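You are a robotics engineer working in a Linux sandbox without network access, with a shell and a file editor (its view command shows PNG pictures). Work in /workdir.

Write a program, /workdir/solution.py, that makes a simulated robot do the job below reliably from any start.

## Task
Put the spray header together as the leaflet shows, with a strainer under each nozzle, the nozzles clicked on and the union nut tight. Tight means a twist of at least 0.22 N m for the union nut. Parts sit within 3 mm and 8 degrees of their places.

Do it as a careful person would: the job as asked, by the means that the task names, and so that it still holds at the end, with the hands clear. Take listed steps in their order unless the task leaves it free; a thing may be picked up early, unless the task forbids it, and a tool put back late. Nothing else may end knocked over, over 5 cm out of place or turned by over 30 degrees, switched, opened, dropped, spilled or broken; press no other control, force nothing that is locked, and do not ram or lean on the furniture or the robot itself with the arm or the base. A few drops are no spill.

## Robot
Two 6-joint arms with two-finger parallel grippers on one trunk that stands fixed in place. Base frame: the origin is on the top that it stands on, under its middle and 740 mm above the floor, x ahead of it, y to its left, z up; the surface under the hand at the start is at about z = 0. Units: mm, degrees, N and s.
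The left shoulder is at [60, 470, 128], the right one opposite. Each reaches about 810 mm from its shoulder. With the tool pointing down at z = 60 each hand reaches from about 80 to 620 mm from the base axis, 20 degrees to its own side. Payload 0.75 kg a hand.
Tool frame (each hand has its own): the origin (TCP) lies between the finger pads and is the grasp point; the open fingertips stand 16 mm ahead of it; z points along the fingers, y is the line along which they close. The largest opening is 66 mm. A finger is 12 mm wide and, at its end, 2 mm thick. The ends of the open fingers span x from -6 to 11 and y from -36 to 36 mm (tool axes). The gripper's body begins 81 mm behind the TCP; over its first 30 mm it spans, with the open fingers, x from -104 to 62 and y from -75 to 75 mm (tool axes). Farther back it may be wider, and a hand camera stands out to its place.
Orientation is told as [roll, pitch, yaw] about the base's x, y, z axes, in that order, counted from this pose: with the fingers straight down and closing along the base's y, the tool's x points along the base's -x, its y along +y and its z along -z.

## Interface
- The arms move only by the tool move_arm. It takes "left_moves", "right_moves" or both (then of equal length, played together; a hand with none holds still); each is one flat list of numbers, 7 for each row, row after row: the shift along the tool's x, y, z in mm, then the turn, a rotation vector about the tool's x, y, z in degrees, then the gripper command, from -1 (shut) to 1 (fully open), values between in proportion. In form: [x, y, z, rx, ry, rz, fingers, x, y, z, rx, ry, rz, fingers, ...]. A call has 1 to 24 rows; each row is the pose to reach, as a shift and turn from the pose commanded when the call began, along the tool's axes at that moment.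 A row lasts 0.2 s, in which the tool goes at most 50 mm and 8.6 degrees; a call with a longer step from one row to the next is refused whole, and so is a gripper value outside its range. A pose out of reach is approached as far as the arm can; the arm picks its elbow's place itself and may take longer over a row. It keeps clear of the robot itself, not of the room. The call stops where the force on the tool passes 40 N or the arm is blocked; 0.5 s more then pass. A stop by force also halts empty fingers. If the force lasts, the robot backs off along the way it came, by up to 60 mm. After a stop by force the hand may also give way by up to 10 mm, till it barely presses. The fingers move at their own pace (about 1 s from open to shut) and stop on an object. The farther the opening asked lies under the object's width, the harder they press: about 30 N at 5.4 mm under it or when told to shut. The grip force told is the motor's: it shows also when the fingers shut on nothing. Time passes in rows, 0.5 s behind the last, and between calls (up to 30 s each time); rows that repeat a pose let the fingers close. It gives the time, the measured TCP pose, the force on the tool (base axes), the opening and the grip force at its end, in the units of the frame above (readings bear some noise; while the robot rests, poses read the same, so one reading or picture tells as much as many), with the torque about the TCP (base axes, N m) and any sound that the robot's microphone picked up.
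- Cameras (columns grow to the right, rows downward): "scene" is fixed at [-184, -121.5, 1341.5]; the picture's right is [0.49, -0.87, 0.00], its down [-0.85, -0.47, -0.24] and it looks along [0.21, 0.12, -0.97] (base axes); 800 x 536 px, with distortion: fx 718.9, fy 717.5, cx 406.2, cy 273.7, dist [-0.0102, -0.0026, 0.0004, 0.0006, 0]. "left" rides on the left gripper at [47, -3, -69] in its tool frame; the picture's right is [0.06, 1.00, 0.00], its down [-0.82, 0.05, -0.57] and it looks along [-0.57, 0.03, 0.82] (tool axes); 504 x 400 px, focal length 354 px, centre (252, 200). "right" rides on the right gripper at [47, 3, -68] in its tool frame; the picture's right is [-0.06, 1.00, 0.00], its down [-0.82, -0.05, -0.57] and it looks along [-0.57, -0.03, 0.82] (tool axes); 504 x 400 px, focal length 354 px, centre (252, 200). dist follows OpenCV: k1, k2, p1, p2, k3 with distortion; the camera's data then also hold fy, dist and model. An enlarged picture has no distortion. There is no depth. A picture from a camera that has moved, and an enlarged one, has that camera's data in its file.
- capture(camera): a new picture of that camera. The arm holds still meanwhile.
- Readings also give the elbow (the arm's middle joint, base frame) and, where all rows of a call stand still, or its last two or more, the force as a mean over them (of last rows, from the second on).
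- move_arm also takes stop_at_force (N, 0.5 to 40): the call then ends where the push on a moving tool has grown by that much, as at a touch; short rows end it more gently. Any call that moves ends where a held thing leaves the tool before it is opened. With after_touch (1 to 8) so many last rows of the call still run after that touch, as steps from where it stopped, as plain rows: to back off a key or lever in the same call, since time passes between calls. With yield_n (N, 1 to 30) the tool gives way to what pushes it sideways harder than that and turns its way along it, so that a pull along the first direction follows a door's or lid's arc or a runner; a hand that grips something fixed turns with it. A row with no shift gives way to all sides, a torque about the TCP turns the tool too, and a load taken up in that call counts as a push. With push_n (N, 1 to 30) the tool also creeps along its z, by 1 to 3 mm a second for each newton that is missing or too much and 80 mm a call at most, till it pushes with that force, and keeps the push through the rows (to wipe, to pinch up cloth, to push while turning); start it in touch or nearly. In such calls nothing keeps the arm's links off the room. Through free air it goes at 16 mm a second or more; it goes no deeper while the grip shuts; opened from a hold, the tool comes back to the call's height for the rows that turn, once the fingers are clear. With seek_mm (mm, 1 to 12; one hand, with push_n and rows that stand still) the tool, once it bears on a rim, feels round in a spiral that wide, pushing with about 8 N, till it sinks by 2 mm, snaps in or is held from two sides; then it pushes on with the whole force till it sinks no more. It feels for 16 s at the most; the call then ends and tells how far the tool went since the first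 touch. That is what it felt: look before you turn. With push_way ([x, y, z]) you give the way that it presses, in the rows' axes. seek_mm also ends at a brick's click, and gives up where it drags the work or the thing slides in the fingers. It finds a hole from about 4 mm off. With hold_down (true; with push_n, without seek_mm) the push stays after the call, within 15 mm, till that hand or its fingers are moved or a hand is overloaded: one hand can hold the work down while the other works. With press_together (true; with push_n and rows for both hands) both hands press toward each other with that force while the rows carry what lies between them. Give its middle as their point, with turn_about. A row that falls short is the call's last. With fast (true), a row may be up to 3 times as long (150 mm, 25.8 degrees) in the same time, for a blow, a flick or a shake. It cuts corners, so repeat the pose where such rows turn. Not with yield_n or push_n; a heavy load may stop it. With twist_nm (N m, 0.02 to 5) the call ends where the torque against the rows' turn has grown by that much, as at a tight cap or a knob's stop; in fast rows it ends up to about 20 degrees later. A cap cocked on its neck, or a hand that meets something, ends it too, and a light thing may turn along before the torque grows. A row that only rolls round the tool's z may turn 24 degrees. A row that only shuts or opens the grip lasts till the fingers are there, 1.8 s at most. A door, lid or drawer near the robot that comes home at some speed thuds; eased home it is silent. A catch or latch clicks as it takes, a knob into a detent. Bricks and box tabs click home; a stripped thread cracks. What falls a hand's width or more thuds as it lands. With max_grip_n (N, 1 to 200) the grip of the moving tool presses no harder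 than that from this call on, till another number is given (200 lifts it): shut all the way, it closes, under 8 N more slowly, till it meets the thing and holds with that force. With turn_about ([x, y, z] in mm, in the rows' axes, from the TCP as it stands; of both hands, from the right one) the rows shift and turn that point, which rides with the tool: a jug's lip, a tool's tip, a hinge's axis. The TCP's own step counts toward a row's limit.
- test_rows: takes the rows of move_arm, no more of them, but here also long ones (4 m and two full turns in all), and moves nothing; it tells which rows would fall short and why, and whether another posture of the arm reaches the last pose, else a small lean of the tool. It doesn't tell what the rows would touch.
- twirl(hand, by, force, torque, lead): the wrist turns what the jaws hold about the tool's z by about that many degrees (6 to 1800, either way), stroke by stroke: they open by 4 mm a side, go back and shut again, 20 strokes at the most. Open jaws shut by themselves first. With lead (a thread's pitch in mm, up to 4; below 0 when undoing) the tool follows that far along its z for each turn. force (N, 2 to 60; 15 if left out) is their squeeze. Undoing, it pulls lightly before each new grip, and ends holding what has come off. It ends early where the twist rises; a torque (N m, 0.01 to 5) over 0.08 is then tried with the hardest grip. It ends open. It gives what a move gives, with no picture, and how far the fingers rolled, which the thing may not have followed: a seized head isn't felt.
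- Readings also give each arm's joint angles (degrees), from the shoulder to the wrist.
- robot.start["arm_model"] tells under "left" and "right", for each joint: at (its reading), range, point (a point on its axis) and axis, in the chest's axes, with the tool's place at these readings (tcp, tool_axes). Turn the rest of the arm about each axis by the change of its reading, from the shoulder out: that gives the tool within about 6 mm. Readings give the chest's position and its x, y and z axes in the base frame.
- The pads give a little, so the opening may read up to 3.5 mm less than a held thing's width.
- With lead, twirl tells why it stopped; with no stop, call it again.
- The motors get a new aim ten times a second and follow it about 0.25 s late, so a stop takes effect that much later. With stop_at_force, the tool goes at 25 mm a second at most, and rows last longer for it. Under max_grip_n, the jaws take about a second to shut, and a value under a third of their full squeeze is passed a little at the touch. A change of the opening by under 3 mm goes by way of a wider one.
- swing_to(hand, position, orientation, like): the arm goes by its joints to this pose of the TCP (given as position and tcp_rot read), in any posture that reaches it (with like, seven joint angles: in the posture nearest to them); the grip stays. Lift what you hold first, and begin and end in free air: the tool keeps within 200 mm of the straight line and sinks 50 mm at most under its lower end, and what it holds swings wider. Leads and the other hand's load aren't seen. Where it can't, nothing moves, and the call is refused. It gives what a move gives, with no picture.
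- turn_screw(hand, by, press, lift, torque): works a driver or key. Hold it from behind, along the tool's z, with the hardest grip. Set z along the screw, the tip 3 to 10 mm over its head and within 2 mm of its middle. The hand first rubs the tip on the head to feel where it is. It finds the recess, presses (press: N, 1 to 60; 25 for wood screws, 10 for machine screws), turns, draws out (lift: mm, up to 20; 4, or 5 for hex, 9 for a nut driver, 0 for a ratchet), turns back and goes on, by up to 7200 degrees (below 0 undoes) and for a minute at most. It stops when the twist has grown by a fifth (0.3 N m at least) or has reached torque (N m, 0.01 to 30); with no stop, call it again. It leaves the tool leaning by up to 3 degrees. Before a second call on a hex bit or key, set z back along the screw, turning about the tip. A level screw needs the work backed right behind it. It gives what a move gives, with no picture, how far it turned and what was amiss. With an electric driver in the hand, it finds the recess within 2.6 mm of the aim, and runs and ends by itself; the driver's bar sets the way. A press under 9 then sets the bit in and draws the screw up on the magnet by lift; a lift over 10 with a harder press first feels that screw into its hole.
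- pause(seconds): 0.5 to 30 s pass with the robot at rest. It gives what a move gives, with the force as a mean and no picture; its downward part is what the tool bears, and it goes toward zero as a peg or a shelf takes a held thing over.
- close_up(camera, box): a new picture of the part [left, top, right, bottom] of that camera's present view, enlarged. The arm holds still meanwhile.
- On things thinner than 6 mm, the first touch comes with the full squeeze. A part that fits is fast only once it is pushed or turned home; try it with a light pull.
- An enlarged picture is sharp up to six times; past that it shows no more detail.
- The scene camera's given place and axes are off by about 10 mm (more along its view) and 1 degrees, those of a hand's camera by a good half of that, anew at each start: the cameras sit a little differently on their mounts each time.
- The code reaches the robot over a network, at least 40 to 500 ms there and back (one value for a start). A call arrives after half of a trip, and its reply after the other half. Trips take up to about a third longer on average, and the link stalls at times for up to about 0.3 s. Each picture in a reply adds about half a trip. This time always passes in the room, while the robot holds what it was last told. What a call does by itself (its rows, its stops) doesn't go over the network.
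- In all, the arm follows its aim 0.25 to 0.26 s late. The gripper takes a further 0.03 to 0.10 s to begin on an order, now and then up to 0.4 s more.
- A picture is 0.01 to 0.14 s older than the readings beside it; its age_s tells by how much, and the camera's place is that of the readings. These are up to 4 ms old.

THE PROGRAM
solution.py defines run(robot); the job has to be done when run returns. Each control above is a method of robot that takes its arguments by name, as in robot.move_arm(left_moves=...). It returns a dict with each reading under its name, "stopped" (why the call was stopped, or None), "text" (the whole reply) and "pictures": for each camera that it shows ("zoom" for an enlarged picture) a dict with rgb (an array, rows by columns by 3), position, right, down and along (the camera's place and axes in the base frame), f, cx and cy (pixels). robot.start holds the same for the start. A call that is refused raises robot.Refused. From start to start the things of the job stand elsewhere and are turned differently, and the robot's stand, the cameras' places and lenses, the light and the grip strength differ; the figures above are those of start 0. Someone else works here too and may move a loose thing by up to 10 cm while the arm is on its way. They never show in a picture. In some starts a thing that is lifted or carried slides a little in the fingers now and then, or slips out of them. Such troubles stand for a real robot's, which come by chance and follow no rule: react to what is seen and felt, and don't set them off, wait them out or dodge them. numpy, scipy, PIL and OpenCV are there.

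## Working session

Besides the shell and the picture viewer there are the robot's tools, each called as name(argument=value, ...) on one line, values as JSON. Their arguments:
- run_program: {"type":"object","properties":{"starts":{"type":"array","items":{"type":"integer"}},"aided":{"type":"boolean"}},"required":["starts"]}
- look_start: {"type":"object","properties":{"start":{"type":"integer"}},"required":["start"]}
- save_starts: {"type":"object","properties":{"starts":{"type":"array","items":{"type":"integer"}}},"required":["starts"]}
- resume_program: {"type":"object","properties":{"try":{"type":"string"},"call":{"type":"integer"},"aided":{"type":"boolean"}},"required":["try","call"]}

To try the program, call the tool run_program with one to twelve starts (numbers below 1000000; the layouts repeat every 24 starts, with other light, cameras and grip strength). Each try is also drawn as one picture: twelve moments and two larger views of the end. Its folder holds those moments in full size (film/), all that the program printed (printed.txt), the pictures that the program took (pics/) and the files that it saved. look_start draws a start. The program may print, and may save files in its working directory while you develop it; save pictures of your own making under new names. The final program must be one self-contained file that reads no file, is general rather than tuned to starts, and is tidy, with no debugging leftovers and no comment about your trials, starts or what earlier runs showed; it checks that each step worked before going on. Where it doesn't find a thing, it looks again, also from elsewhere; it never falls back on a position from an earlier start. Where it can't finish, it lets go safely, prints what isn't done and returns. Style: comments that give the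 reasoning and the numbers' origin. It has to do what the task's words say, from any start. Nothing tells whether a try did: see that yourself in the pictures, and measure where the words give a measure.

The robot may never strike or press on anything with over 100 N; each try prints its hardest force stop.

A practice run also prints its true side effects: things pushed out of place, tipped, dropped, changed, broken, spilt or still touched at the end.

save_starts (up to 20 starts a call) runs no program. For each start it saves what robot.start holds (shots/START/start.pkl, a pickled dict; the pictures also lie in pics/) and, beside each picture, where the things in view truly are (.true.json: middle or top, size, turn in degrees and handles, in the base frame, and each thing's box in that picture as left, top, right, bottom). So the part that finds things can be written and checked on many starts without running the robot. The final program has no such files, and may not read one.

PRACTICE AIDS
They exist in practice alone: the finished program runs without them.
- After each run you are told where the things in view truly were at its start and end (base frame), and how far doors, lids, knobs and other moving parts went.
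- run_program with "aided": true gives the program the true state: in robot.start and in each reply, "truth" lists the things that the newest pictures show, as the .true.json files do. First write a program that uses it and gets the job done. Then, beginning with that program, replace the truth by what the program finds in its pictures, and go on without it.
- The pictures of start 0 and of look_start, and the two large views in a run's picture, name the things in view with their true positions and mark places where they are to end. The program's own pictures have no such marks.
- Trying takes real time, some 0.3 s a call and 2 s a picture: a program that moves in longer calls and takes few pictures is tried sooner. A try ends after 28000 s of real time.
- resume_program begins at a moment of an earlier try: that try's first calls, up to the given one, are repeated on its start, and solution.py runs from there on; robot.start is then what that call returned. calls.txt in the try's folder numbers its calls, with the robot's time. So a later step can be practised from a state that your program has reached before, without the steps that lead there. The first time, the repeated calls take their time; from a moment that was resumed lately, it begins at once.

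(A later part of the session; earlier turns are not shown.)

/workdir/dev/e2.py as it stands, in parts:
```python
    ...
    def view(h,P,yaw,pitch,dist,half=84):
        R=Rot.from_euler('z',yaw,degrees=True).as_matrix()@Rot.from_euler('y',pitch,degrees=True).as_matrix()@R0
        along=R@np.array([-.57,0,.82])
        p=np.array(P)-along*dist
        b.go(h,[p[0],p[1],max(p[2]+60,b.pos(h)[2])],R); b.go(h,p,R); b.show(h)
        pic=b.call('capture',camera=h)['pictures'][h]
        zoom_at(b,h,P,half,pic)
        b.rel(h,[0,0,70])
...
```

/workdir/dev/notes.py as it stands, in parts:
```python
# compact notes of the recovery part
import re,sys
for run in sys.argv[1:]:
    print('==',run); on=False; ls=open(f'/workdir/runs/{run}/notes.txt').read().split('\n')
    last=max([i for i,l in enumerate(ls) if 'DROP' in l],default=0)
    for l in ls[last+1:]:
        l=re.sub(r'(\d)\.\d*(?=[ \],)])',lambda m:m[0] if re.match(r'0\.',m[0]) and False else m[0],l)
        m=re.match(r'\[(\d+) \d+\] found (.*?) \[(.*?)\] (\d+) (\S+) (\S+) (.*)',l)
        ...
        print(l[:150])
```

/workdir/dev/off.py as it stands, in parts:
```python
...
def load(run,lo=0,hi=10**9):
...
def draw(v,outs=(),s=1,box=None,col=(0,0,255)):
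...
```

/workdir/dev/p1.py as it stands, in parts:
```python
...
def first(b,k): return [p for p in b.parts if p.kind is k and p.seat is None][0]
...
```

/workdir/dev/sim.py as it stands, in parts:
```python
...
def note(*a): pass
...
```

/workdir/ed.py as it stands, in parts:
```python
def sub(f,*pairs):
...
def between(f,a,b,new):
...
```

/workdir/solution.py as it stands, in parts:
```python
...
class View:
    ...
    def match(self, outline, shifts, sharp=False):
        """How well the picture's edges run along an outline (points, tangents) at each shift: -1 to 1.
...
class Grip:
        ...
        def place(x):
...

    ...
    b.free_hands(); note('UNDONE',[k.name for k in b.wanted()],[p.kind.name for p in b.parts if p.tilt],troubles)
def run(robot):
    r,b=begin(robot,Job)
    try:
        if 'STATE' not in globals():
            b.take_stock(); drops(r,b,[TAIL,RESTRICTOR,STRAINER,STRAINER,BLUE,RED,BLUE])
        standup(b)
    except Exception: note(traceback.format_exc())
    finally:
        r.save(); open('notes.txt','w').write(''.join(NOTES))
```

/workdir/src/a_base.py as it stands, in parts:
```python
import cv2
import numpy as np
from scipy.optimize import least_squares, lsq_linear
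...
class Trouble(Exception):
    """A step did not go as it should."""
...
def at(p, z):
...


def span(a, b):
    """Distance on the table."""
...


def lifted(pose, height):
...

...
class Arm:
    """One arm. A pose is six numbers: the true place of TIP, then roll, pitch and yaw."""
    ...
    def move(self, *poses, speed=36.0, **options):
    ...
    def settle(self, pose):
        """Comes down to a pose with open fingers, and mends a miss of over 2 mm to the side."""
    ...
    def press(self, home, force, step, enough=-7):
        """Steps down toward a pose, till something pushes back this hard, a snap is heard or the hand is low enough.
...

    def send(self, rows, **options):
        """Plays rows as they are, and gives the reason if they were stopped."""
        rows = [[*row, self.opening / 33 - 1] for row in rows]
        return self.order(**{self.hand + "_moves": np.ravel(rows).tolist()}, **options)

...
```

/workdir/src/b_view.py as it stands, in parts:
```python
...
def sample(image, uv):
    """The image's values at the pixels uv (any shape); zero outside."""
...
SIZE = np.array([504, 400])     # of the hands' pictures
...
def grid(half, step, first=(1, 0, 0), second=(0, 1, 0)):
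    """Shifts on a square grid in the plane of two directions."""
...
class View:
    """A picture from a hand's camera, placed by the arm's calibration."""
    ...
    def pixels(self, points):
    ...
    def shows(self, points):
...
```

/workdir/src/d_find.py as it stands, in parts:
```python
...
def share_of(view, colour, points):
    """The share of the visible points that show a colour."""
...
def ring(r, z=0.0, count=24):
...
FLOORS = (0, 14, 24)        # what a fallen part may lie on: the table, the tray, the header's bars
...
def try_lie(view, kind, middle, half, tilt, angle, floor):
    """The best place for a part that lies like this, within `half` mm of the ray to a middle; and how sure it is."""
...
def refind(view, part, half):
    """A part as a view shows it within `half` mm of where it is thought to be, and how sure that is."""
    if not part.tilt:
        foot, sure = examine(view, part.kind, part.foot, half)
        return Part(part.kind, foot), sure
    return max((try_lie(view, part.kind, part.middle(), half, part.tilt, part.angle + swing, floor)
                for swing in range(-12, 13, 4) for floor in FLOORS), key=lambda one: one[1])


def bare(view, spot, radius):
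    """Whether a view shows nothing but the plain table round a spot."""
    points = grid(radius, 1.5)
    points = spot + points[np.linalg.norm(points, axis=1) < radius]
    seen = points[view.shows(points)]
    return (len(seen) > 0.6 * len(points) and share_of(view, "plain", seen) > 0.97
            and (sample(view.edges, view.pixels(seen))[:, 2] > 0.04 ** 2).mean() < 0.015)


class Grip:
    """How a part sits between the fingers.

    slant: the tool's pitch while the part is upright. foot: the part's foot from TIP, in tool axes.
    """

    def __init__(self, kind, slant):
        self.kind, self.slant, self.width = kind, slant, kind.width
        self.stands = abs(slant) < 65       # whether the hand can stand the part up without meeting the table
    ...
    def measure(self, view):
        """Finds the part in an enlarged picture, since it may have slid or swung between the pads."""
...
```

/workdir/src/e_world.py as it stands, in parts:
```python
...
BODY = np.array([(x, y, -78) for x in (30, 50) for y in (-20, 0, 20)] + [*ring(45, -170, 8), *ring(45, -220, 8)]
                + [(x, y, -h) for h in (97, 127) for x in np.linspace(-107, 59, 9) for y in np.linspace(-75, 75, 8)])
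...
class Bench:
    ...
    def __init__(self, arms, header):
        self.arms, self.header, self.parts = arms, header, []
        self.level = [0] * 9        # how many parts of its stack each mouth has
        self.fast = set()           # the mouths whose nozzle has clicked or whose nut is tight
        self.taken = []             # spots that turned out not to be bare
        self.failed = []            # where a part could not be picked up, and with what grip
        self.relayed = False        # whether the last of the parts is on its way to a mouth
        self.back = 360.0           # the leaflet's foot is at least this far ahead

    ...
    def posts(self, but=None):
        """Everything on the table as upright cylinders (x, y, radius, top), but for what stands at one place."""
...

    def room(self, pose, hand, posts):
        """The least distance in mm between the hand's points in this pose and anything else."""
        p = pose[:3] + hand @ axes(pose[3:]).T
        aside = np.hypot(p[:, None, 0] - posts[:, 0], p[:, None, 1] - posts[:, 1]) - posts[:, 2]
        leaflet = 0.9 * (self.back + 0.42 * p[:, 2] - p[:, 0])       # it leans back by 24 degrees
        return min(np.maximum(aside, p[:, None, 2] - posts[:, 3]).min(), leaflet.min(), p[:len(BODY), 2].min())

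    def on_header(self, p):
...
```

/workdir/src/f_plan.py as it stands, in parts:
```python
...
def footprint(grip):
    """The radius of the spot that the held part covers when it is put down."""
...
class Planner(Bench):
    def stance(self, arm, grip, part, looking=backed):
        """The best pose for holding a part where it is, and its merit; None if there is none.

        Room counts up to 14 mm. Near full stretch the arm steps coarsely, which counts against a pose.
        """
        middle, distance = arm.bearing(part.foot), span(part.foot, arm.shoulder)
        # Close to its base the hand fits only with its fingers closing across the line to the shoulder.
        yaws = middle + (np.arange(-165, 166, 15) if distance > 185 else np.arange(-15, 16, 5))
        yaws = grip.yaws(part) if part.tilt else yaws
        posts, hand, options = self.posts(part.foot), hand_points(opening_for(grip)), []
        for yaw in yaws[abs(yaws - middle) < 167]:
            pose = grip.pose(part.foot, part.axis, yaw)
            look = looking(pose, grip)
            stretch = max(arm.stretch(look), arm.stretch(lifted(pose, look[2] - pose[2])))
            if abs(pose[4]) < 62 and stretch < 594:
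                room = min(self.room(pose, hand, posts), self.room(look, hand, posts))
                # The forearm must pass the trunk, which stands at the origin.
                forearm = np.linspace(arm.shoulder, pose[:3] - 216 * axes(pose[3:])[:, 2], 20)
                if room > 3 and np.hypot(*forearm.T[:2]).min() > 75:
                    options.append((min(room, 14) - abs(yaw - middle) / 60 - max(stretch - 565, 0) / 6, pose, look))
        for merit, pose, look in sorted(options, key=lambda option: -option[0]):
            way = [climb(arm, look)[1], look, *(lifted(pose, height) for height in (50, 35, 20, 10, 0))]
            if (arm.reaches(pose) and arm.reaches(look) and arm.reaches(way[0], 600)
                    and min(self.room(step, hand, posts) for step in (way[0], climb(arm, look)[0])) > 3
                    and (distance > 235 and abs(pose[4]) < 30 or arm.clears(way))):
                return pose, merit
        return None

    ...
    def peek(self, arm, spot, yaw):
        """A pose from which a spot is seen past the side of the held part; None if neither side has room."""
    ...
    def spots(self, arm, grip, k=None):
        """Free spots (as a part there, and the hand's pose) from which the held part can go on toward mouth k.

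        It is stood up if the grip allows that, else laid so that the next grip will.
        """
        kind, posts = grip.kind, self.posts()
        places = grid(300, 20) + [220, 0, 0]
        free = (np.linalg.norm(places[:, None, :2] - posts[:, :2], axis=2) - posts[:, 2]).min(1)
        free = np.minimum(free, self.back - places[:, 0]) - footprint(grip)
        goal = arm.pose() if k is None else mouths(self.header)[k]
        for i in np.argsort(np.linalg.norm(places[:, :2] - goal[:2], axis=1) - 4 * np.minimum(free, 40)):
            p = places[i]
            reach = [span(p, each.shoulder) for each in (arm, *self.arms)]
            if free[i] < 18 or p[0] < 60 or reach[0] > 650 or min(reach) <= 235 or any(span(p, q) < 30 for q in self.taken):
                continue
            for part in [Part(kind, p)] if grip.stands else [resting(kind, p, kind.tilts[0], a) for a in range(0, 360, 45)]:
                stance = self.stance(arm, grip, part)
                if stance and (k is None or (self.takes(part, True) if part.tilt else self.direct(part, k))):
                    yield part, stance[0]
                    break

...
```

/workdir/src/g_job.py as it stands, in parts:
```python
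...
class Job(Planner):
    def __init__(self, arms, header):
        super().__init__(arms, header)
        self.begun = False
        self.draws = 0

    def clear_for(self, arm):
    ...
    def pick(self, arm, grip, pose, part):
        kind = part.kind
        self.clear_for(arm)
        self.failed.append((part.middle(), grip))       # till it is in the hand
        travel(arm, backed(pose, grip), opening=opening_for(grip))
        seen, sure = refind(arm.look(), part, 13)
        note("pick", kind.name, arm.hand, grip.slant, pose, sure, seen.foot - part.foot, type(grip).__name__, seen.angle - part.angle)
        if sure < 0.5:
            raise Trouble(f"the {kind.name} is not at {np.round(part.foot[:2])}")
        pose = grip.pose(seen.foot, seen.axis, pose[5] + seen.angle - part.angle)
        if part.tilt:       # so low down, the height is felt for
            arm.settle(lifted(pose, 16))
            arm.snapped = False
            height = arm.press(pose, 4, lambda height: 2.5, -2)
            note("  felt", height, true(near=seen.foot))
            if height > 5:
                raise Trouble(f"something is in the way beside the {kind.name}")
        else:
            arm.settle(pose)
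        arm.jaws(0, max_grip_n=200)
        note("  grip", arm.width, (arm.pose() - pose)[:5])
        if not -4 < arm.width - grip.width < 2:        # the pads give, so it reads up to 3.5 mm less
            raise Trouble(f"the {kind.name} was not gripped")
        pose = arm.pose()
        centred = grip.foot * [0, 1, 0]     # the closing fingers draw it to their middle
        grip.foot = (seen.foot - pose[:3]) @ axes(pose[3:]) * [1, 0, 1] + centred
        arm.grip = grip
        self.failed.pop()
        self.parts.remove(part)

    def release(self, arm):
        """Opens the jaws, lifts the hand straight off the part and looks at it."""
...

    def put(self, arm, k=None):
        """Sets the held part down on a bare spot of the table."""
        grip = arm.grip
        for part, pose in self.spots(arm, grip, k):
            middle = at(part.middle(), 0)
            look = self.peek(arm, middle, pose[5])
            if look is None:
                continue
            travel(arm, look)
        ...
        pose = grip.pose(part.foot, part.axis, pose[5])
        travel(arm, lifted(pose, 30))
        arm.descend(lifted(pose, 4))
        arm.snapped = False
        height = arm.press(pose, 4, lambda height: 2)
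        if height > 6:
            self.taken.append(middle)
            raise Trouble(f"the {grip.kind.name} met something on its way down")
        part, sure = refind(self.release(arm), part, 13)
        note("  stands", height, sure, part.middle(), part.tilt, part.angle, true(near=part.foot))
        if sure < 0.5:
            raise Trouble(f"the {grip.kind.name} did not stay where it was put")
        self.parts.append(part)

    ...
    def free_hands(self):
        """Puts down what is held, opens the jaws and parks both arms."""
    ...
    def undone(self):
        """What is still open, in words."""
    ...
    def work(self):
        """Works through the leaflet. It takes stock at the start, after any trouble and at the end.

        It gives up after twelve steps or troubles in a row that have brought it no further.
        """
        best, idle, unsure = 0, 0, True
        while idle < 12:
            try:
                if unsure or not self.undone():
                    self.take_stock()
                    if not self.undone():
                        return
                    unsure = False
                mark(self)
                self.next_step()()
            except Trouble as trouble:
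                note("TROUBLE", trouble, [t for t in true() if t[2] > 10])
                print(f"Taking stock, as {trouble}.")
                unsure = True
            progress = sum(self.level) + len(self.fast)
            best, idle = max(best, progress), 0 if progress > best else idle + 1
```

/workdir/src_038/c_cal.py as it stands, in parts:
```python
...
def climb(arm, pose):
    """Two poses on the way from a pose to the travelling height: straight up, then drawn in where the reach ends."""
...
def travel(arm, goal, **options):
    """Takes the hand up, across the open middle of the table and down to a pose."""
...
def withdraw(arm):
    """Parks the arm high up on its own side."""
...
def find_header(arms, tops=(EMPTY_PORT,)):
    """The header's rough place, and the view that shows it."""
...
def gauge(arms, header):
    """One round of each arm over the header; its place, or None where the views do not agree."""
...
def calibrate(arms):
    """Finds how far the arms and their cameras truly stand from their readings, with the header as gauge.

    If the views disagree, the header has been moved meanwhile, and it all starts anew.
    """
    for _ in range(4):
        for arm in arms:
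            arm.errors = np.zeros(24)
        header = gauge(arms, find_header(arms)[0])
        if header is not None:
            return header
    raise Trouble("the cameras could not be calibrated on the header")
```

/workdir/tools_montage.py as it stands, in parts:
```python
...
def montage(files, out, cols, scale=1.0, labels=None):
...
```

```bash
cd /workdir; export OMP_NUM_THREADS=1 OPENBLAS_NUM_THREADS=1; python3 dev/notes.py 041_start8 | cut -c1-170; cat dev/off.py; cat dev/y8.py
```

```text
== 041_start8
302 found tail [97 126 37] 96 289 0.2 [(str, [95 130 6], 90)]
306 found strainer [99 129 6] 90 27 0.55 [(str, [95 130 6], 90)]
309 found restr [309 105 8] 90 79 0.74 [(restr, [303 108 8], 90)]
319 found tail [371 -25 13] 96 86 0.6 [(tail, [366 -20 13], 96)]
330 found tail [105 120 27] 96 293 0.22 [(str, [95 130 6], 90)]
335 found strainer [99 128 6] 90 27 0.57 [(str, [95 130 6], 90)]
344 found tail [362 -31 27] 96 87 0.43 [(tail, [366 -20 13], 96)]
364 found tail [104 114 13] 96 277 0.21 [(str, [95 130 6], 90)]
367 found strainer [99 128 6] 90 30 0.6 [(str, [95 130 6], 90)]
400 found strainer [99 128 6] 90 30 0.62 [(str, [95 130 6], 90)]
403 WANTED [tail]
406 ROUTE strainer [99 128 6] 90 (left, Grip, 90, ([100 128 3 0 0 -150])) 0.83
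409 pick strainer left 90 [100 128 3 0 0 -150] 0.61 [-0 1 0] Grip 0
415   felt -2.24 [(str, [95 130 6], 90, [-2 14], -61.0)]
416   grip 10.3 [1 1 -3 -1 0]
423 put [140 240 0] [138 240 0 0 0 0] False
427 put [120 200 0] [122 202 0 0 0 -135] False
430 put [100 160 0] [100 162 0 0 0 -90] False
433 put [80 220 0] [82 222 0 0 0 -135] True
444   stands 0.36 0.61 [79 220 6] 90 45 [(str, [75 221 6], 90, [-1 13], -45.0)]
449 ROUTE strainer [79 220 6] 90 (left, Grip, -55, ([79 219 4 0 35 45])) 1.82
452 pick strainer left -55 [79 219 4 0 35 45] 0.54 [2 -1 0] Grip 0
463   felt 1.15 [(str, [75 221 6], 90, [-1 13], -45.0)]
464 TROUBLE the left hand was stopped: stopped in row 1 (left hand): the force on the tool passed its limit at 40 N (the readings are from after the s
575 found strainer [80 221 6] 90 45 0.52 [(str, [76 221 6], 90)]
578 found restr [309 106 8] 90 82 0.79 [(restr, [303 108 8], 90)]
587 found tail [371 -25 13] 96 90 0.58 [(tail, [366 -20 13], 96)]
601 found strainer [80 220 6] 90 45 0.58 [(str, [76 221 6], 90)]
610 found tail [370 -24 13] 96 90 0.45 [(tail, [366 -20 13], 96)]
625 found strainer [78 223 6] 90 45 0.7 [(str, [76 221 6], 90)]
663 WANTED [tail]
669 ROUTE strainer [78 223 6] 90 (left, Grip, 90, ([79 224 3 0 0 -135])) 0.79
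672 pick strainer left 90 [79 224 3 0 0 -135] 0.62 [1 -4 0] Grip 0
682   felt -2.28 [(str, [76 221 6], 90, [-1 13], -45.0)]
683   grip 10.9 [-0 -0 -3 0 -0]
686 put [80 220 0] [81 221 0 0 0 -135] True
698   stands 0.28 0.6 [80 220 6] 90 45 [(str, [76 222 6], 90, [-1 13], -45.0)]
703 ROUTE strainer [80 220 6] 90 (left, Grip, 90, ([81 221 3 0 0 -135])) 0.75
705 pick strainer left 90 [81 221 3 0 0 -135] 0.63 [-0 -0 0] Grip 0
718   felt -2.48 [(str, [76 222 6], 90, [-1 13], -45.0)]
719   grip 10.6 [-2 1 -3 -0 0]
722 put [80 220 0] [80 220 0 0 0 -135] True
733   stands 0.0 0.6 [80 219 6] 90 45 [(str, [77 221 6], 90, [-1 13], -44.0)]
738 ROUTE strainer [80 219 6] 90 (left, Grip, 90, ([81 220 3 0 0 -135])) 0.85
740 pick strainer left 90 [81 220 3 0 0 -135] 0.59 [0 0 0] Grip 0
752   felt -2.52 [(str, [77 221 6], 90, [-1 13], -44.0)]
753   grip 10.8 [0 1 -3 -0 0]
756 put [80 220 0] [81 221 0 0 0 -135] True
767   stands 0.0 0.62 [80 220 6] 90 45 [(str, [76 221 6], 90, [-1 13], -45.0)]
772 ROUTE strainer [80 220 6] 90 (left, Grip, 90, ([81 220 3 0 0 -135])) 0.72
774 pick strainer left 90 [81 220 3 0 0 -135] 0.62 [-0 -0 0] Grip 0
783   felt 8.54 [(str, [76 221 6], 90, [-1 13], -45.0)]
783 TROUBLE something is in the way beside the strainer
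892 found strainer [80 221 6] 90 45 0.53 [(str, [76 221 6], 90)]
895 found restr [309 106 8] 90 82 0.77 [(restr, [303 108 8], 90)]
905 found tail [371 -25 13] 96 86 0.59 [(tail, [366 -20 13], 96)]
906 found tail [371 -25 13] 96 90 0.6 [(tail, [366 -20 13], 96)]
921 found strainer [81 220 6] 90 45 0.6 [(str, [76 221 6], 90)]
932 found tail [364 -28 13] 96 282 0.42 [(tail, [366 -20 13], 96)]
945 found strainer [79 224 6] 90 45 0.7 [(str, [76 221 6], 90)]
984 WANTED [tail]
992 ROUTE strainer [79 224 6] 90 (left, EndGrip, 90, ([79 224 3 0 0 -45])) 2.03
995 pick strainer left 90 [79 224 3 0 0 -45] 0.59 [2 -5 0] EndGrip 0
1006   felt -2.56 [(str, [76 221 6], 90, [-1 13], -45.0)]
1007   grip 22.8 [0 -0 -3 -0 0]
1010 put [80 220 0] [80 220 0 0 0 -45] True
1020   stands -0.02 0.6 [80 220 6] 90 45 [(str, [76 222 6], 90, [-1 13], -45.0)]
1025 ROUTE strainer [80 220 6] 90 (left, EndGrip, 90, ([80 220 3 0 0 -45])) 0.82
1027 pick strainer left 90 [80 220 3 0 0 -45] 0.6 [-0 -0 0] EndGrip 0
1040   felt -2.22 [(str, [76 222 6], 90, [-1 13], -45.0)]
1041   grip 22.9 [0 -1 -3 -0 -0]
1044 put [80 220 0] [80 220 0 0 0 -45] True
1056   stands 0.17 0.58 [81 221 6] 90 45 [(str, [77 222 6], 90, [-1 13], -45.0)]
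1061 ROUTE strainer [81 221 6] 90 (left, EndGrip, 90, ([81 221 3 0 0 -45])) 0.74
1063 pick strainer left 90 [81 221 3 0 0 -45] 0.61 [0 -0 0] EndGrip 0
1076   felt -2.66 [(str, [77 222 6], 90, [-1 13], -45.0)]
1077   grip 22.9 [-0 -0 -3 -0 0]
1080 put [80 220 0] [80 220 0 0 0 -45] True
1091   stands 0.3 0.61 [81 221 6] 90 45 [(str, [77 223 6], 90, [-1 13], -45.0)]
1096 ROUTE strainer [81 221 6] 90 (left, EndGrip, 90, ([81 221 3 0 0 -45])) 0.8
1098 pick strainer left 90 [81 221 3 0 0 -45] 0.63 [0 0 0] EndGrip 0
1111   felt -2.51 [(str, [77 223 6], 90, [-1 13], -45.0)]
1112   grip 22.9 [-1 -0 -3 -0 -0]
1115 put [80 220 0] [80 220 1 0 0 -45] True
1126   stands 0.01 0.58 [81 221 6] 90 45 [(str, [76 223 6], 90, [-1 13], -45.0)]
1131 ROUTE strainer [81 221 6] 90 (left, EndGrip, 90, ([81 221 3 0 0 -45])) 0.71
1133 pick strainer left 90 [81 221 3 0 0 -45] 0.59 [0 0 0] EndGrip 0
1146   felt -2.63 [(str, [76 223 6], 90, [-1 13], -45.0)]
1147   grip 23.1 [-0 -0 -3 -0 -0]
1150 put [80 220 0] [80 220 0 0 0 -45] True
1160   stands 0.16 0.59 [80 221 6] 90 45 [(str, [76 223 6], 90, [-1 13], -45.0)]
1165 ROUTE strainer [80 221 6] 90 (left, EndGrip, 90, ([80 221 3 0 0 -45])) 0.73
1167 pick strainer left 90 [80 221 3 0 0 -45] 0.59 [0 -0 0] EndGrip 0
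1179   felt -2.57 [(str, [76 223 6], 90, [-1 13], -45.0)]
1180   grip 22.8 [0 2 -3 -0 0]
1183 put [80 220 0] [79 221 0 0 0 -45] True
1192   stands 0.15 0.6 [80 221 6] 90 45 [(str, [75 223 6], 90, [-1 13], -45.0)]
1197 ROUTE strainer [80 221 6] 90 (left, EndGrip, 90, ([80 221 3 0 0 -45])) 0.72
1199 pick strainer left 90 [80 221 3 0 0 -45] 0.59 [0 -0 0] EndGrip 0
1211   felt -2.52 [(str, [75 223 6], 90, [-1 13], -45.0)]
1212   grip 22.9 [-2 -1 -3 -0 -0]
1215 put [80 220 0] [80 220 0 0 0 -45] True
1226   stands 0.12 0.6 [80 221 6] 90 45 [(str, [76 223 6], 90, [-1 13], -45.0)]
1231 ROUTE strainer [80 221 6] 90 (left, EndGrip, 90, ([80 221 3 0 0 -45])) 0.81
1233 pick strainer left 90 [80 221 3 0 0 -45] 0.61 [0 -0 0] EndGrip 0
1245   felt -2.4 [(str, [76 223 6], 90, [-1 13], -45.0)]
1246   grip 22.8 [-1 -1 -3 -0 -0]
1249 put [80 220 0] [80 220 0 0 0 -45] True
1261   stands 0.07 0.6 [81 220 6] 90 45 [(str, [76 222 6], 90, [-1 13], -45.0)]
1266 ROUTE strainer [81 220 6] 90 (left, EndGrip, 90, ([81 220 3 0 0 -45])) 0.82
1268 pick strainer left 90 [81 220 3 0 0 -45] 0.61 [0 0 0] EndGrip 0
1279   felt -2.36 [(str, [76 222 6], 90, [-1 13], -45.0)]
1280   grip 22.9 [-0 -0 -3 -0 0]
1283 put [80 220 0] [80 220 0 0 0 -45] True
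1295   stands 0.11 0.61 [80 220 6] 90 45 [(str, [76 222 6], 90, [-1 13], -45.0)]
1300 ROUTE strainer [80 220 6] 90 (left, EndGrip, 90, ([80 220 3 0 0 -45])) 0.76
1302 pick strainer left 90 [80 220 3 0 0 -45] 0.6 [0 0 0] EndGrip 0
1314   felt -2.22 [(str, [76 222 6], 90, [-1 13], -45.0)]
1315   grip 22.6 [-1 -1 -2 -0 -0]
1318 put [80 220 0] [80 220 1 0 0 -45] True
1329   stands 0.02 0.61 [79 220 6] 90 45 [(str, [75 221 6], 90, [-1 13], -45.0)]
1334 ROUTE strainer [79 220 6] 90 (left, EndGrip, 90, ([79 220 3 0 0 -45])) 0.86
1336 pick strainer left 90 [79 220 3 0 0 -45] 0.61 [0 0 0] EndGrip 0
1349   felt -2.16 [(str, [75 221 6], 90, [-1 13], -45.0)]
1350   grip 22.9 [0 -1 -3 -0 -0]
1353 put [80 220 0] [80 220 0 0 0 -45] True
1362   stands 0.04 0.6 [82 222 6] 90 45 [(str, [77 224 6], 90, [-1 13], -45.0)]
1368 ROUTE strainer [82 222 6] 90 (left, EndGrip, 90, ([82 222 3 0 0 -45])) 0.82
1370 pick strainer left 90 [82 222 3 0 0 -45] 0.59 [0 -0 0] EndGrip 0
1383   felt -2.41 [(str, [77 224 6], 90, [-1 13], -45.0)]
1384   grip 23.0 [-1 0 -2 -0 -0]
1387 put [80 220 0] [79 221 1 0 0 -45] True
1398   stands -0.09 0.58 [80 220 6] 90 45 [(str, [75 222 6], 90, [-1 13], -45.0)]
1403 ROUTE strainer [80 220 6] 90 (left, EndGrip, 90, ([80 220 3 0 0 -45])) 0.72
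1405 pick strainer left 90 [80 220 3 0 0 -45] 0.61 [-0 -0 0] EndGrip 0
1417   felt -2.63 [(str, [75 222 6], 90, [-1 13], -45.0)]
1418   grip 23.0 [-1 1 -3 -0 0]
1421 put [80 220 0] [79 221 0 0 0 -45] True
1431   stands 0.04 0.57 [81 220 6] 90 45 [(str, [76 222 6], 90, [-1 13], -45.0)]
1436 ROUTE strainer [81 220 6] 90 (left, EndGrip, 90, ([81 220 3 0 0 -45])) 0.72
1438 pick strainer left 90 [81 220 3 0 0 -45] 0.63 [0 -0 0] EndGrip 0
1450   felt -2.33 [(str, [76 222 6], 90, [-1 13], -45.0)]
1451   grip 22.9 [-1 -0 -2 -0 0]
1454 put [80 220 0] [80 220 1 0 0 -45] True
1466   stands -0.4 0.57 [80 221 6] 90 45 [(str, [76 222 6], 90, [-1 13], -45.0)]
1471 ROUTE strainer [80 221 6] 90 (left, EndGrip, 90, ([80 221 3 0 0 -45])) 0.65
1473 pick strainer left 90 [80 221 3 0 0 -45] 0.58 [0 -0 0] EndGrip 0
1486   felt -2.48 [(str, [76 222 6], 90, [-1 13], -45.0)]
1487   grip 22.8 [-0 -0 -3 -0 0]
1490 put [80 220 0] [80 220 0 0 0 -45] True
1500 TROUBLE the left hand was stopped: stopped in row 1 (left hand): the force on the tool passed its limit at 48 N (the readings are from after the 
1501 UNDONE [tail, strainer] [restr] 3

import sys; sys.path[:0]=['/workdir']; from lg import LOG
import sys,glob,pickle,os; sys.path[:0]=['/workdir']
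from tools_montage import montage
exec(''.join(open(f).read() for f in sorted(glob.glob('/workdir/src/*.py'))))
np.set_printoptions(precision=2,suppress=True,linewidth=200)
def note(*a): print(*a)
class R_:
    class Refused(Exception): pass
def load(run,lo=0,hi=10**9):
    L=LOG(run); r=R_(); r.start=L[0][2]
    arms={h:Arm(r,h) for h in('left','right')}; V=[]
    cal=[o['cal'] for _,_,o in L if o.get('cal')][-1]
    for h,a in arms.items(): a.errors=cal[h][0]
    for n,(nm,k,o) in enumerate(L):
        for h,a in arms.items():
            if h+'_position' in o and (n+3>=lo and n<=hi): a.take(o)
        if nm in('capture','close_up') and k['camera']!='scene' and lo<=n<=hi:
            p=dict(list(o['pictures'].values())[0]); p['rgb']=cv2.imdecode(p['rgb'],1); a=arms[k['camera']]; a.width=o['cal'][a.hand][1]
            v=View(a,p); v.n=n; v.truth=o.get('truth'); V.append(v)
    return arms,V,L
def draw(v,outs=(),s=1,box=None,col=(0,0,255)):
    im=v.rgb[:,:,::-1]; o=np.zeros(2)
    if box is not None: im=im[box[1]:box[3],box[0]:box[2]]; o=np.array(box[:2])
    im=cv2.resize(im,None,fx=s,fy=s,interpolation=cv2.INTER_CUBIC)
    for P in outs:
        for u in (v.pixels(P)-o+.5)*s-.5: cv2.circle(im,tuple(int(x*16) for x in u),8,col,-1,cv2.LINE_AA,4)
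    return im
exec(open('/workdir/dev/off.py').read())
import re
D=[]
for run in sys.argv[1:]:
    P=[(int(m[1]),np.array(m[2].split(),float),m[3]) for l in open(f'/workdir/runs/{run}/notes.txt') if (m:=re.match(r'\[(\d+) \d+\] put \[(.*?)\] .* (\w+)$',l))]
    if not P: continue
    arms,V,L=load(run,P[0][0],P[-1][0]); V={v.n:v for v in V}
    for n,p,ok in P:
        v=V[n]; v.arm=None; D.append((v.__dict__,p,ok,f'{run[-2:]}:{n}'))
pickle.dump(D,open('tmp/puts.pkl','wb'))
ims=[];labs=[]
for d,p,ok,lab in D:
    if ok=='True': continue
    v=View.__new__(View); v.__dict__=d; u=v.pixels(p).astype(int); x,y=np.clip(u-70,0,SIZE-140)
    ims.append(draw(v,[p+ring(28,0,40)],s=1.3,box=(x,y,x+140,y+140))); labs.append(lab)
montage(ims[:40],'tmp/m.png',10,1,labs); print(len(D),len(ims))
```

```bash
cd /workdir; export OMP_NUM_THREADS=1 OPENBLAS_NUM_THREADS=1; cat > dev/fo.py <<'E'
import sys; sys.path[:0]=['/workdir']; from lg import LOG
import numpy as np
L=LOG(sys.argv[1]); h=sys.argv[2]
for rg in sys.argv[3:]:
    lo,hi=map(int,rg.split('-')); print('--')
    for n in range(lo,hi+1):
        nm,k,o=L[n]
        if h+'_position' in o: print(n,nm[:4],o[h+'_position'],o[h+'_wrist_force'],o[h+'_gripper_width'],np.round(k.get(h+'_moves',[0]*7)[-7:],1).tolist() if nm=='move_arm' else '',(o['stopped'] or '')[:10])
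E
python3 dev/fo.py 041_start8 left 457-464 1495-1500 779-783
```

```text
--
457 move [88.6, 223.9, 33.4] [0.4, 1.0, 2.6] 27.9 [-1.2, -0.9, 2.4, 0.1, -0.1, 0.4, -0.2] 
458 move [88.5, 224.6, 31.2] [0.7, -0.5, 3.7] 27.9 [-3.0, 0.2, 2.5, -0.0, 0.0, -0.1, -0.2] 
459 move [89.1, 224.3, 27.9] [-0.5, -0.2, 2.7] 27.9 [-1.1, -0.8, 1.8, 0.1, 0.2, -0.3, -0.2] 
460 move [89.2, 222.7, 26.3] [0.2, 0.3, 3.9] 27.9 [-1.4, 0.4, 2.8, -0.0, -0.1, 0.2, -0.2] 
461 move [89.4, 223.4, 24.7] [0.6, -1.9, 4.6] 27.9 [-2.0, -0.5, 0.8, 0.1, -0.0, -0.1, -0.2] 
462 move [89.3, 223.5, 23.1] [1.0, 1.0, 6.9] 27.0 [-1.0, 0.9, 2.1, -0.2, -0.1, 0.2, -0.2] 
463 move [89.8, 223.2, 23.0] [0.8, 7.6, 21.6] 28.0 [-1.1, 0.3, 1.6, -0.1, -0.1, 0.2, -0.2] 
464 move [89.4, 223.4, 23.2] [-1.1, 0.6, 1.8] 11.0 [0.0, 0.0, 0.0, 0.0, 0.0, 0.0, -1.0] stopped in
--
1495 move [77.8, 226.3, 24.0] [-0.2, -0.3, 3.2] 22.7 [0.6, -0.8, 2.8, 0.1, 0.1, 0.0, -1.0] 
1496 move [77.7, 225.7, 21.4] [-1.0, -1.0, 4.1] 22.7 [-0.6, 0.2, 2.2, 0.1, 0.0, -0.7, -1.0] 
1497 move [77.7, 224.7, 19.6] [-0.2, -0.1, 4.8] 22.7 [-1.0, -1.1, 1.9, -0.0, -0.3, 0.2, -1.0] 
1498 move [77.7, 225.5, 18.1] [-0.4, 0.8, 6.0] 22.7 [0.4, 1.2, 2.0, -0.4, 0.1, 0.1, -1.0] 
1499 move [77.7, 225.4, 18.1] [0.2, 3.5, 18.8] 22.7 [-0.7, 0.4, 2.0, 0.2, -0.0, 0.1, -1.0] 
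1500 move [81.6, 229.6, 18.4] [1.4, -2.0, 0.2] 33.5 [0.0, 0.0, 0.0, 0.0, 0.0, 0.0, 0.2] stopped in
--
779 move [73.4, 223.0, 36.6] [-0.5, -0.3, 4.0] 26.5 [-0.2, 0.7, 3.6, -0.1, -0.1, -0.1, -0.2] 
780 move [73.4, 224.2, 36.3] [0.0, -3.7, -0.4] 26.5 [1.4, -1.5, -1.8, 0.2, 0.2, -0.4, -0.2] 
781 move [73.7, 224.7, 34.4] [0.6, -0.8, 3.4] 26.5 [-0.5, 1.0, 4.7, -0.1, -0.0, 0.4, -0.2] 
782 move [73.3, 225.6, 30.9] [-0.2, 0.9, 3.1] 26.5 [-0.1, -0.5, 2.2, -0.0, 0.2, 0.6, -0.2] 
783 move [73.2, 224.2, 29.1] [-0.2, -0.7, 3.9] 26.5 [0.5, 0.8, 3.0, -0.0, -0.1, -0.8, -0.2] 
```

```bash
cd /workdir; export OMP_NUM_THREADS=1 OPENBLAS_NUM_THREADS=1; rm -f tmp/m.png; cat > dev/y9.py <<'E'
exec(open('/workdir/dev/off.py').read())
D=pickle.load(open('tmp/puts.pkl','rb'))
ims=[];labs=[]
for d,p,ok,lab in D:
    if ok=='True': continue
    v=View.__new__(View); v.__dict__=d; u=v.pixels(p).astype(int); x,y=np.clip(u-70,0,SIZE-140)
    ims.append(draw(v,[p+ring(28,0,40)],s=1.3,box=(x,y,x+140,y+140))); labs.append(lab+' %.1f'%v.shows(p+ring(20,0,40)).mean())
montage(ims[:32],'tmp/m.png',8,1,labs[:32]); print(len(D),len(ims))
E
python3 dev/y9.py
```

```text
56 22
```

View /workdir/tmp/m.png

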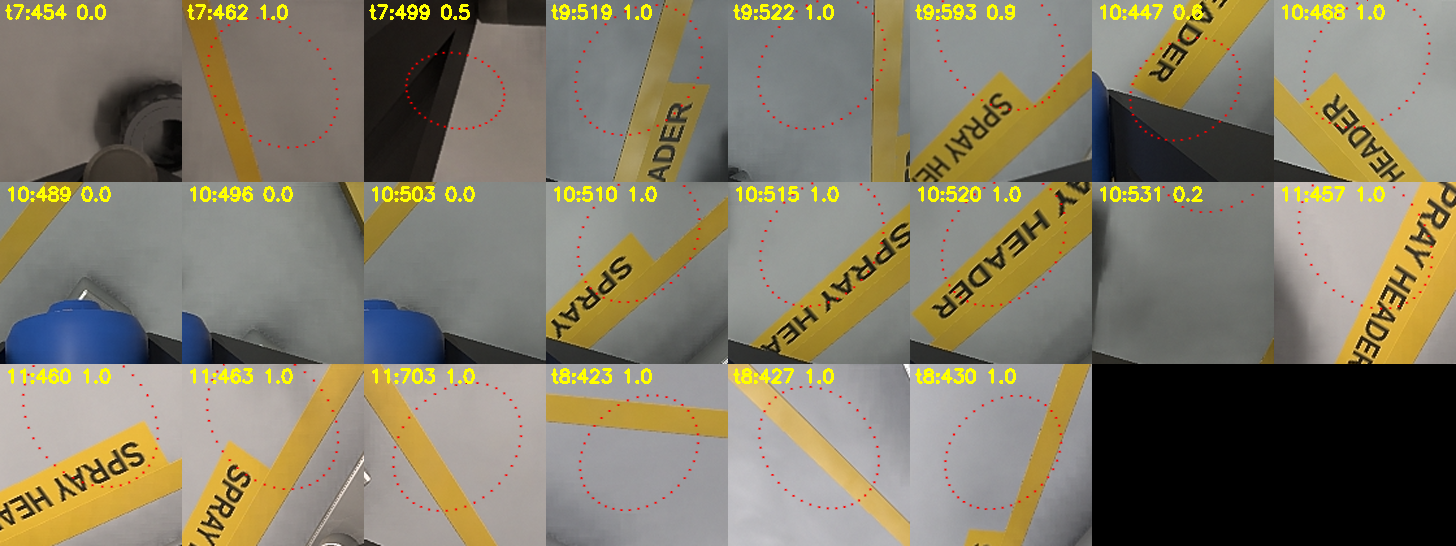

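View /workdir/start0/pics/000_scene.png

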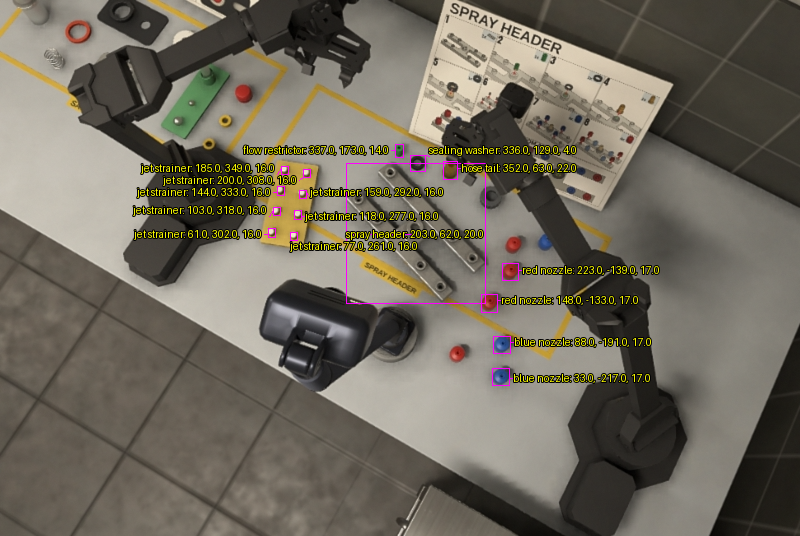

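```bash
cd /workdir; cp -r src src_041; cat > tmp/e.py <<'E'
import sys; sys.path[:0]=['/workdir']
from ed import *
sub('a_base.py','''    def send(self, rows, **options):''','''    def touch(self, pose, start, enough):
        """Feels its way down to a pose at the table, from `start` mm over it; says how high over it that ended.

        Then it eases off, as fingertips that bear on the table would scrape over it when the jaws move.
        """
        self.settle(lifted(pose, start))
        free, self.snapped = self.push, False
        height = self.press(pose, 7, lambda height: 2, enough)
        for _ in range(3):
            if self.push - free > 9:
                self.move(lifted(self.pose(), 1))
        return height

    def send(self, rows, **options):''')
sub('d_find.py','''    return max((try_lie(view, part.kind, part.middle(), half, part.tilt, part.angle + swing, floor)
                for swing in range(-12, 13, 4) for floor in FLOORS), key=lambda one: one[1])
''','''    part, sure = max((try_lie(view, part.kind, part.middle(), half, part.tilt, part.angle + swing, floor)
                      for swing in range(-12, 13, 4) for floor in FLOORS), key=lambda one: one[1])
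    return part, 1.22 * sure        # its lower edges lie in its own shadow, so it matches a fifth less well
''')
between('d_find.py','def bare(','class Grip:','''def clutter(view, spot, radius):
    """How far a view is from showing nothing but the plain table round a spot: 0 if it does, else up to 2."""
    points = grid(radius, 1.5)
    points = spot + points[np.linalg.norm(points, axis=1) < radius]
    seen = points[view.shows(points)]
    if len(seen) < 0.6 * len(points):
        return 0.5
    edges = (sample(view.edges, view.pixels(seen))[:, 2] > 0.04 ** 2).mean()
    return max(0.97 - share_of(view, "plain", seen), 0) + max(edges - 0.015, 0)


''')
sub('e_world.py','''        self.taken = []             # spots that turned out not to be bare
        self.failed = []            # where a part could not be picked up, and with what grip
''','''        self.failed = []            # where a part could not be picked up or put down, and with what grip
''','''    def room(self, pose, hand, posts):
        """The least distance in mm between the hand's points in this pose and anything else."""
''','''    def room(self, pose, hand, posts, slack=0):
        """The least distance in mm between the hand's points and anything else; the fingers' count `slack` more."""
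''','''        return min(np.maximum(aside, p[:, None, 2] - posts[:, 3]).min(), leaflet.min(), p[:len(BODY), 2].min())
''','''        gaps = np.minimum(np.maximum(aside, p[:, None, 2] - posts[:, 3]).min(1), leaflet)
        return min(gaps[:len(BODY)].min(), p[:len(BODY), 2].min(), gaps[len(BODY):].min() + slack)
''')
sub('f_plan.py','''        Room counts up to 14 mm. Near full stretch the arm steps coarsely, which counts against a pose.
''','''        Room counts up to 14 mm. Near full stretch the arm steps coarsely, which counts against a pose.
        Where a fallen part lies against something, the fingers may as a last resort nudge their way in.
''','''                if room > 3 and np.hypot(*forearm.T[:2]).min() > 75:
                    options.append((min(room, 14) - abs(yaw - middle) / 60 - max(stretch - 565, 0) / 6, pose, look))
''','''                if (room > 3 or part.tilt and self.room(pose, hand, posts, 8) > 3) and np.hypot(*forearm.T[:2]).min() > 75:
                    merit = min(room, 14) if room > 3 else 4 * room - 60
                    options.append((merit - abs(yaw - middle) / 60 - max(stretch - 565, 0) / 6, pose, look))
''','''for step in (way[0], climb(arm, look)[0])) > 3''','''for step in (*climb(arm, look), look)) > 3''',
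'''any(span(p, q) < 30 for q in self.taken)''','''any(span(p, q) < 30 for q, _ in self.failed)''')
sub('g_job.py','''            arm.settle(lifted(pose, 16))
            arm.snapped = False
            height = arm.press(pose, 4, lambda height: 2.5, -2)
''','''            height = arm.touch(pose, 16, -2)
''')
between('g_job.py','    def put(self','        part, sure = refind(self.release(arm), part, 13)','''    def choose_spot(self, arm, k):
        """Looks at one free spot after another till one is bare. Failing that, the one that shows least on it."""
        seen = []
        for part, pose in self.spots(arm, arm.grip, k):
            middle = at(part.middle(), 0)
            if all(span(middle, other.middle()) > 30 for _, other, _ in seen):
                look = self.peek(arm, middle, pose[5])
                if look is not None:
                    travel(arm, look)
                seen.append((0.5 if look is None else clutter(arm.look(), middle, footprint(arm.grip) + 14), part, pose))
                note("put", middle, pose, seen[-1][0])
                if seen[-1][0] == 0 or len(seen) == 10:
                    break
        if not seen:
            raise Trouble(f"there is no room to put the {arm.grip.kind.name} down")
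        return min(seen, key=lambda spot: spot[0])

    def put(self, arm, k=None):
        """Sets the held part down on the table."""
        grip = arm.grip
        doubt, part, pose = self.choose_spot(arm, k)
        if abs(grip.slant) < 30:
            grip.measure(arm.look())
        pose = grip.pose(part.foot, part.axis, pose[5])
        travel(arm, lifted(pose, 30))
        height = arm.touch(pose, 20 if doubt else 5, -7)      # what showed there may be tape, or the tray
        if height > 6:
            self.failed.append((part.middle(), grip))
            raise Trouble(f"the {grip.kind.name} met something on its way down")
''')
sub('g_job.py','''        if sure < 0.5:
            raise Trouble(f"the {grip.kind.name} did not stay''','''        if sure < 0.42:
            raise Trouble(f"the {grip.kind.name} did not stay''')
E
python3 tmp/e.py; grep -n "taken\|bare(" src/*.py; cat dev/sim.py | head -60
```

```text
src/g_job.py:185:        """Presses a nozzle home with the shut fingertips; if it will not snap, it is left to be taken off again.
# kinematic dry run of the planner on the saved layouts
exec(open('/workdir/dev/off.py').read())
import json,time
def note(*a): pass
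def true(*a,**k): return ''
class FV:
    pass
W={}
def drive(self,track,opening=None,**o):
    if opening is not None: self.opening=opening
    b=W['b']
    for q in track[::2]+track[-1:]:
        self.q=q; p=self.pose()
        if p[2]>70 or len(track)>6:
            r=b.room(p,hand_points(min(self.opening or 25,66)),b.posts(W.get('but')))
            if r<W['room'][0]: W['room']=(round(r,1),self.hand,p.round())
    W['rows']+=len(track); W['calls']+=1+len(track)//22
    self.width=W['w'] if self.opening==0 else self.opening
Arm.drive=drive; Arm.look=lambda s,box=None: FV()
def press(s,home,*a): s.move(home); s.snapped=s.grip is None; return 0
def clears(s,poses):
    W["tests"]+=1; return all(span(p,s.shoulder)-s.berth>max(108+.7*min(abs(p[5]-s.bearing(p)+5),90),128-(1.5 if p[4]>0 else 2.7)*p[4]) for p in poses[2:])
Arm.clears=clears
def survey(s):
    b=[p for p in s.parts if p.kind is STRAINER]; W["log"].append("DRAW")
    for p in b: p.foot=p.foot+20*heading(s.arms[0].bearing(b[0].foot))
Bench.survey=survey
Arm.press=press; Grip.measure=lambda *a: None
def examine(v,k,foot,half): return foot,1
def refind(v,p,half): return p,1
def bare(*a): return True
Bench.sight=lambda s,v,k,half,level=None:(mouths(s.header)[k],1)
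Job.tighten=lambda s: s.fast.add(8)
op=Job.pick
def pick(s,arm,grip,pose,part):
    W['w']=part.kind.width-1; W['log'].append(part.kind.name[0]+arm.hand[0].upper()+(str(grip.slant) if grip.slant else '')); W['but']=part.foot; op(s,arm,grip,pose,part)
Job.pick=pick
pu=Job.put
def put(s,arm,k=None): pu(s,arm,k); W['log'].append('>(%d,%d)'%tuple(s.parts[-1].foot[:2]))
Job.put=put
N={'flow restrictor':RESTRICTOR,'sealing washer':WASHER,'hose tail':TAIL,'union nut':NUT,'jet strainer':STRAINER,'blue nozzle':BLUE,'red nozzle':RED}
def layout(n):
    r=R_(); r.start=pickle.load(open(f'/workdir/shots/{n}/start.pkl','rb')); arms=[Arm(r,h) for h in('left','right')]
    T={(t['name'],tuple(t['centre'])):t for f in glob.glob(f'/workdir/shots/{n}/pics/*.true.json') for t in json.load(open(f))['things']}.values()
    h=[t for t in T if t['name']=='spray header'][0]
    b=Job(arms,np.array([*h['centre'][:2],h['yaw']])); b.relayed=False
    b.parts=[Part(N[t['name']],at(t['centre'],t['foot_top_z'][0])) for t in T if t['name'] in N]
    b.back=max([360]+[p.foot[0]+p.kind.shape.radius+15 for p in b.parts]); return b
if __name__=='__main__':
  for n in map(int,sys.argv[1:]):
    try: b=layout(n)
    except IndexError: print(n,'no header'); continue
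    W.update(b=b,room=(99,),rows=0,calls=0,tests=0,log=[],w=0); t0=time.time(); c=len(b.parts)
    try:
        for a in b.arms: withdraw(a)
        while True:
            step=b.next_step()
            if not step: break
            try: step()
            except Trouble as e:
```

```bash
cd /workdir; cat > tmp/e.py <<'E'
import sys; sys.path[:0]=['/workdir']
from ed import *
sub('a_base.py','import cv2\n','''"""Puts the spray header together as its leaflet shows.

The leaflet's order: flow restrictor, washer, hose tail and union nut (screwed tight) on the inlet; a strainer in
each of the eight ports; blue nozzles on the inner ports, red ones on the outer.

The parts fit within a millimetre or two, while the arms are off their readings by some millimetres and degrees. So:
1. Each arm looks at the header from all round. Its ports serve as a gauge for the joints' and cameras' errors.
2. The loose parts are found by matching their outlines to the edges in the hands' pictures.
3. Each part is looked at again before it is gripped, and so are its place and its seat in the fingers before it
   is lowered. It is felt home, let go and looked at once more. One that no arm can take all the way is handed on
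   by way of the table, and one that has fallen over is stood up first.
4. After any trouble, and at the end, the hands are emptied and the header and the table are looked over anew.

Units are mm, degrees and N, in the base frame; the table is at z = 0.
"""

import cv2
''')
between('c_cal.py','''    If the views disagree''',None,'''    If the views disagree, the header has been moved meanwhile, and it all starts anew.
    """
    for _ in range(4):
        try:
            for arm in arms:
                arm.errors = np.zeros(24)
                withdraw(arm)
            header = gauge(arms, find_header(arms)[0])
            if header is not None:
                return header
        except Trouble as trouble:
            print(f"Looking again, as {trouble}.")
    raise Trouble("the cameras could not be calibrated on the header")
''')
sub('g_job.py','''        self.begun = False
        self.draws = 0
''','''        self.begun = False      # whether anything may have happened to the header since the calibration
        self.draws = 0          # how often the tray has been drawn aside
        self.origin = None      # the last part picked up, as it was found, and the hand's pose there
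''','''        arm.grip = grip
        self.failed.pop()
''','''        arm.grip, self.origin = grip, (seen, pose)
        self.failed.pop()
''','''        """Looks at one free spot after another till one is bare. Failing that, the one that shows least on it."""
''','''        """Looks at one free spot after another till one is bare: its clutter, the part there and the hand's pose.

        Failing that, it takes the one that shows least on it; with no free spot, the part's old place.
        """
''','''        if not seen:
            raise Trouble(f"there is no room to put the {arm.grip.kind.name} down")
        return min(seen, key=lambda spot: spot[0])
''','''        return min(seen, key=lambda spot: spot[0], default=(0.5, *self.origin))
''','''            except Trouble as trouble:
                note("TROUBLE"''','''            except (Trouble, ValueError) as trouble:        # the latter from a fit that has nothing to go by
                note("TROUBLE"''')
open('src/g_job.py','a').write('''
    def leave(self):
        """Empties and parks the hands, and tells how far the job has got."""
        for _ in range(4):
            try:
                self.free_hands()
                break
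            except Trouble as trouble:
                print(f"The hands are not yet clear, as {trouble}.")
        print("Not done: " + "; ".join(self.undone()) + "." if self.undone() else "The spray header is assembled.")
''')
open('src/h_run.py','w').write('''

def run(robot):
    arms = [Arm(robot, hand) for hand in ("left", "right")]
    try:
        job = Job(arms, calibrate(arms))
    except Trouble as trouble:
        print(f"Not done: nothing has been fitted, as {trouble}.")
        return
    try:
        job.work()
    finally:
        job.leave()
''')
sub('dev/sim.py',"def bare(*a): return True","def clutter(*a): return 0")
E
python3 tmp/e.py; cat > final.py <<'E'
# builds the clean solution.py
import glob,re,ast
s=''.join(open(f).read() for f in sorted(glob.glob('/workdir/src/*.py')))
s=''.join(l for l in s.splitlines(True) if not re.match(r'\s*(note|mark)\(',l))
assert not re.search(r'\b(note|mark|true|open)\(',s),re.findall(r'.*\b(?:note|mark|true|open)\(.*',s)
compile(s,'solution.py','exec'); open('/workdir/solution.py','w').write(s)
print(len(s.splitlines()),'lines; over 120:',sum(len(l)>120 for l in s.splitlines()))
E
python3 final.py; export OMP_NUM_THREADS=1 OPENBLAS_NUM_THREADS=1; python3 dev/sim.py 0 5 10 | cut -c1-220; python3 -m pyflakes solution.py 2>&1 | head
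```

```text
1733 lines; over 120: 20
0 15 fL wL12 hL sL sL sL sL sL sL sL sL-12 bR22 bR-22 rL-22 rL-22 (np.float64(13.8), 'left', array([279., 161.,  71.,  -0.,  -0., -55.])) 1420 308 108 26
5 15 fL12 wL hL sL22 sL sL sL sL sL sL sL bL bR >(120,100) bL rL-12 rL-22 (np.float64(13.8), 'left', array([283., 219.,  71.,   0.,   0., -48.])) 1423 324 146 34
10 15 fR12 wR12 hR sL sL sL sL sR-22 sR-22 sL12 >(320,-80) sR sR22 bR bR rR rR (np.float64(13.8), 'left', array([166.,  23.,  71.,   0.,   0., -77.])) 1657 338 35 33
python3.13: No module named pyflakes
```

```bash
cd /workdir; python3 -c "
import numpy as np
r=np.random.default_rng(42); print([int(24*r.integers(1000,41000)+k) for k in range(24)])"
```

```text
[109680, 766993, 652370, 445323, 439684, 848237, 106494, 693463, 217400, 114417, 529426, 960587, 730332, 754693, 712790, 778623, 516712, 146993, 830154, 456379, 504356, 379965, 199246, 913703]
```

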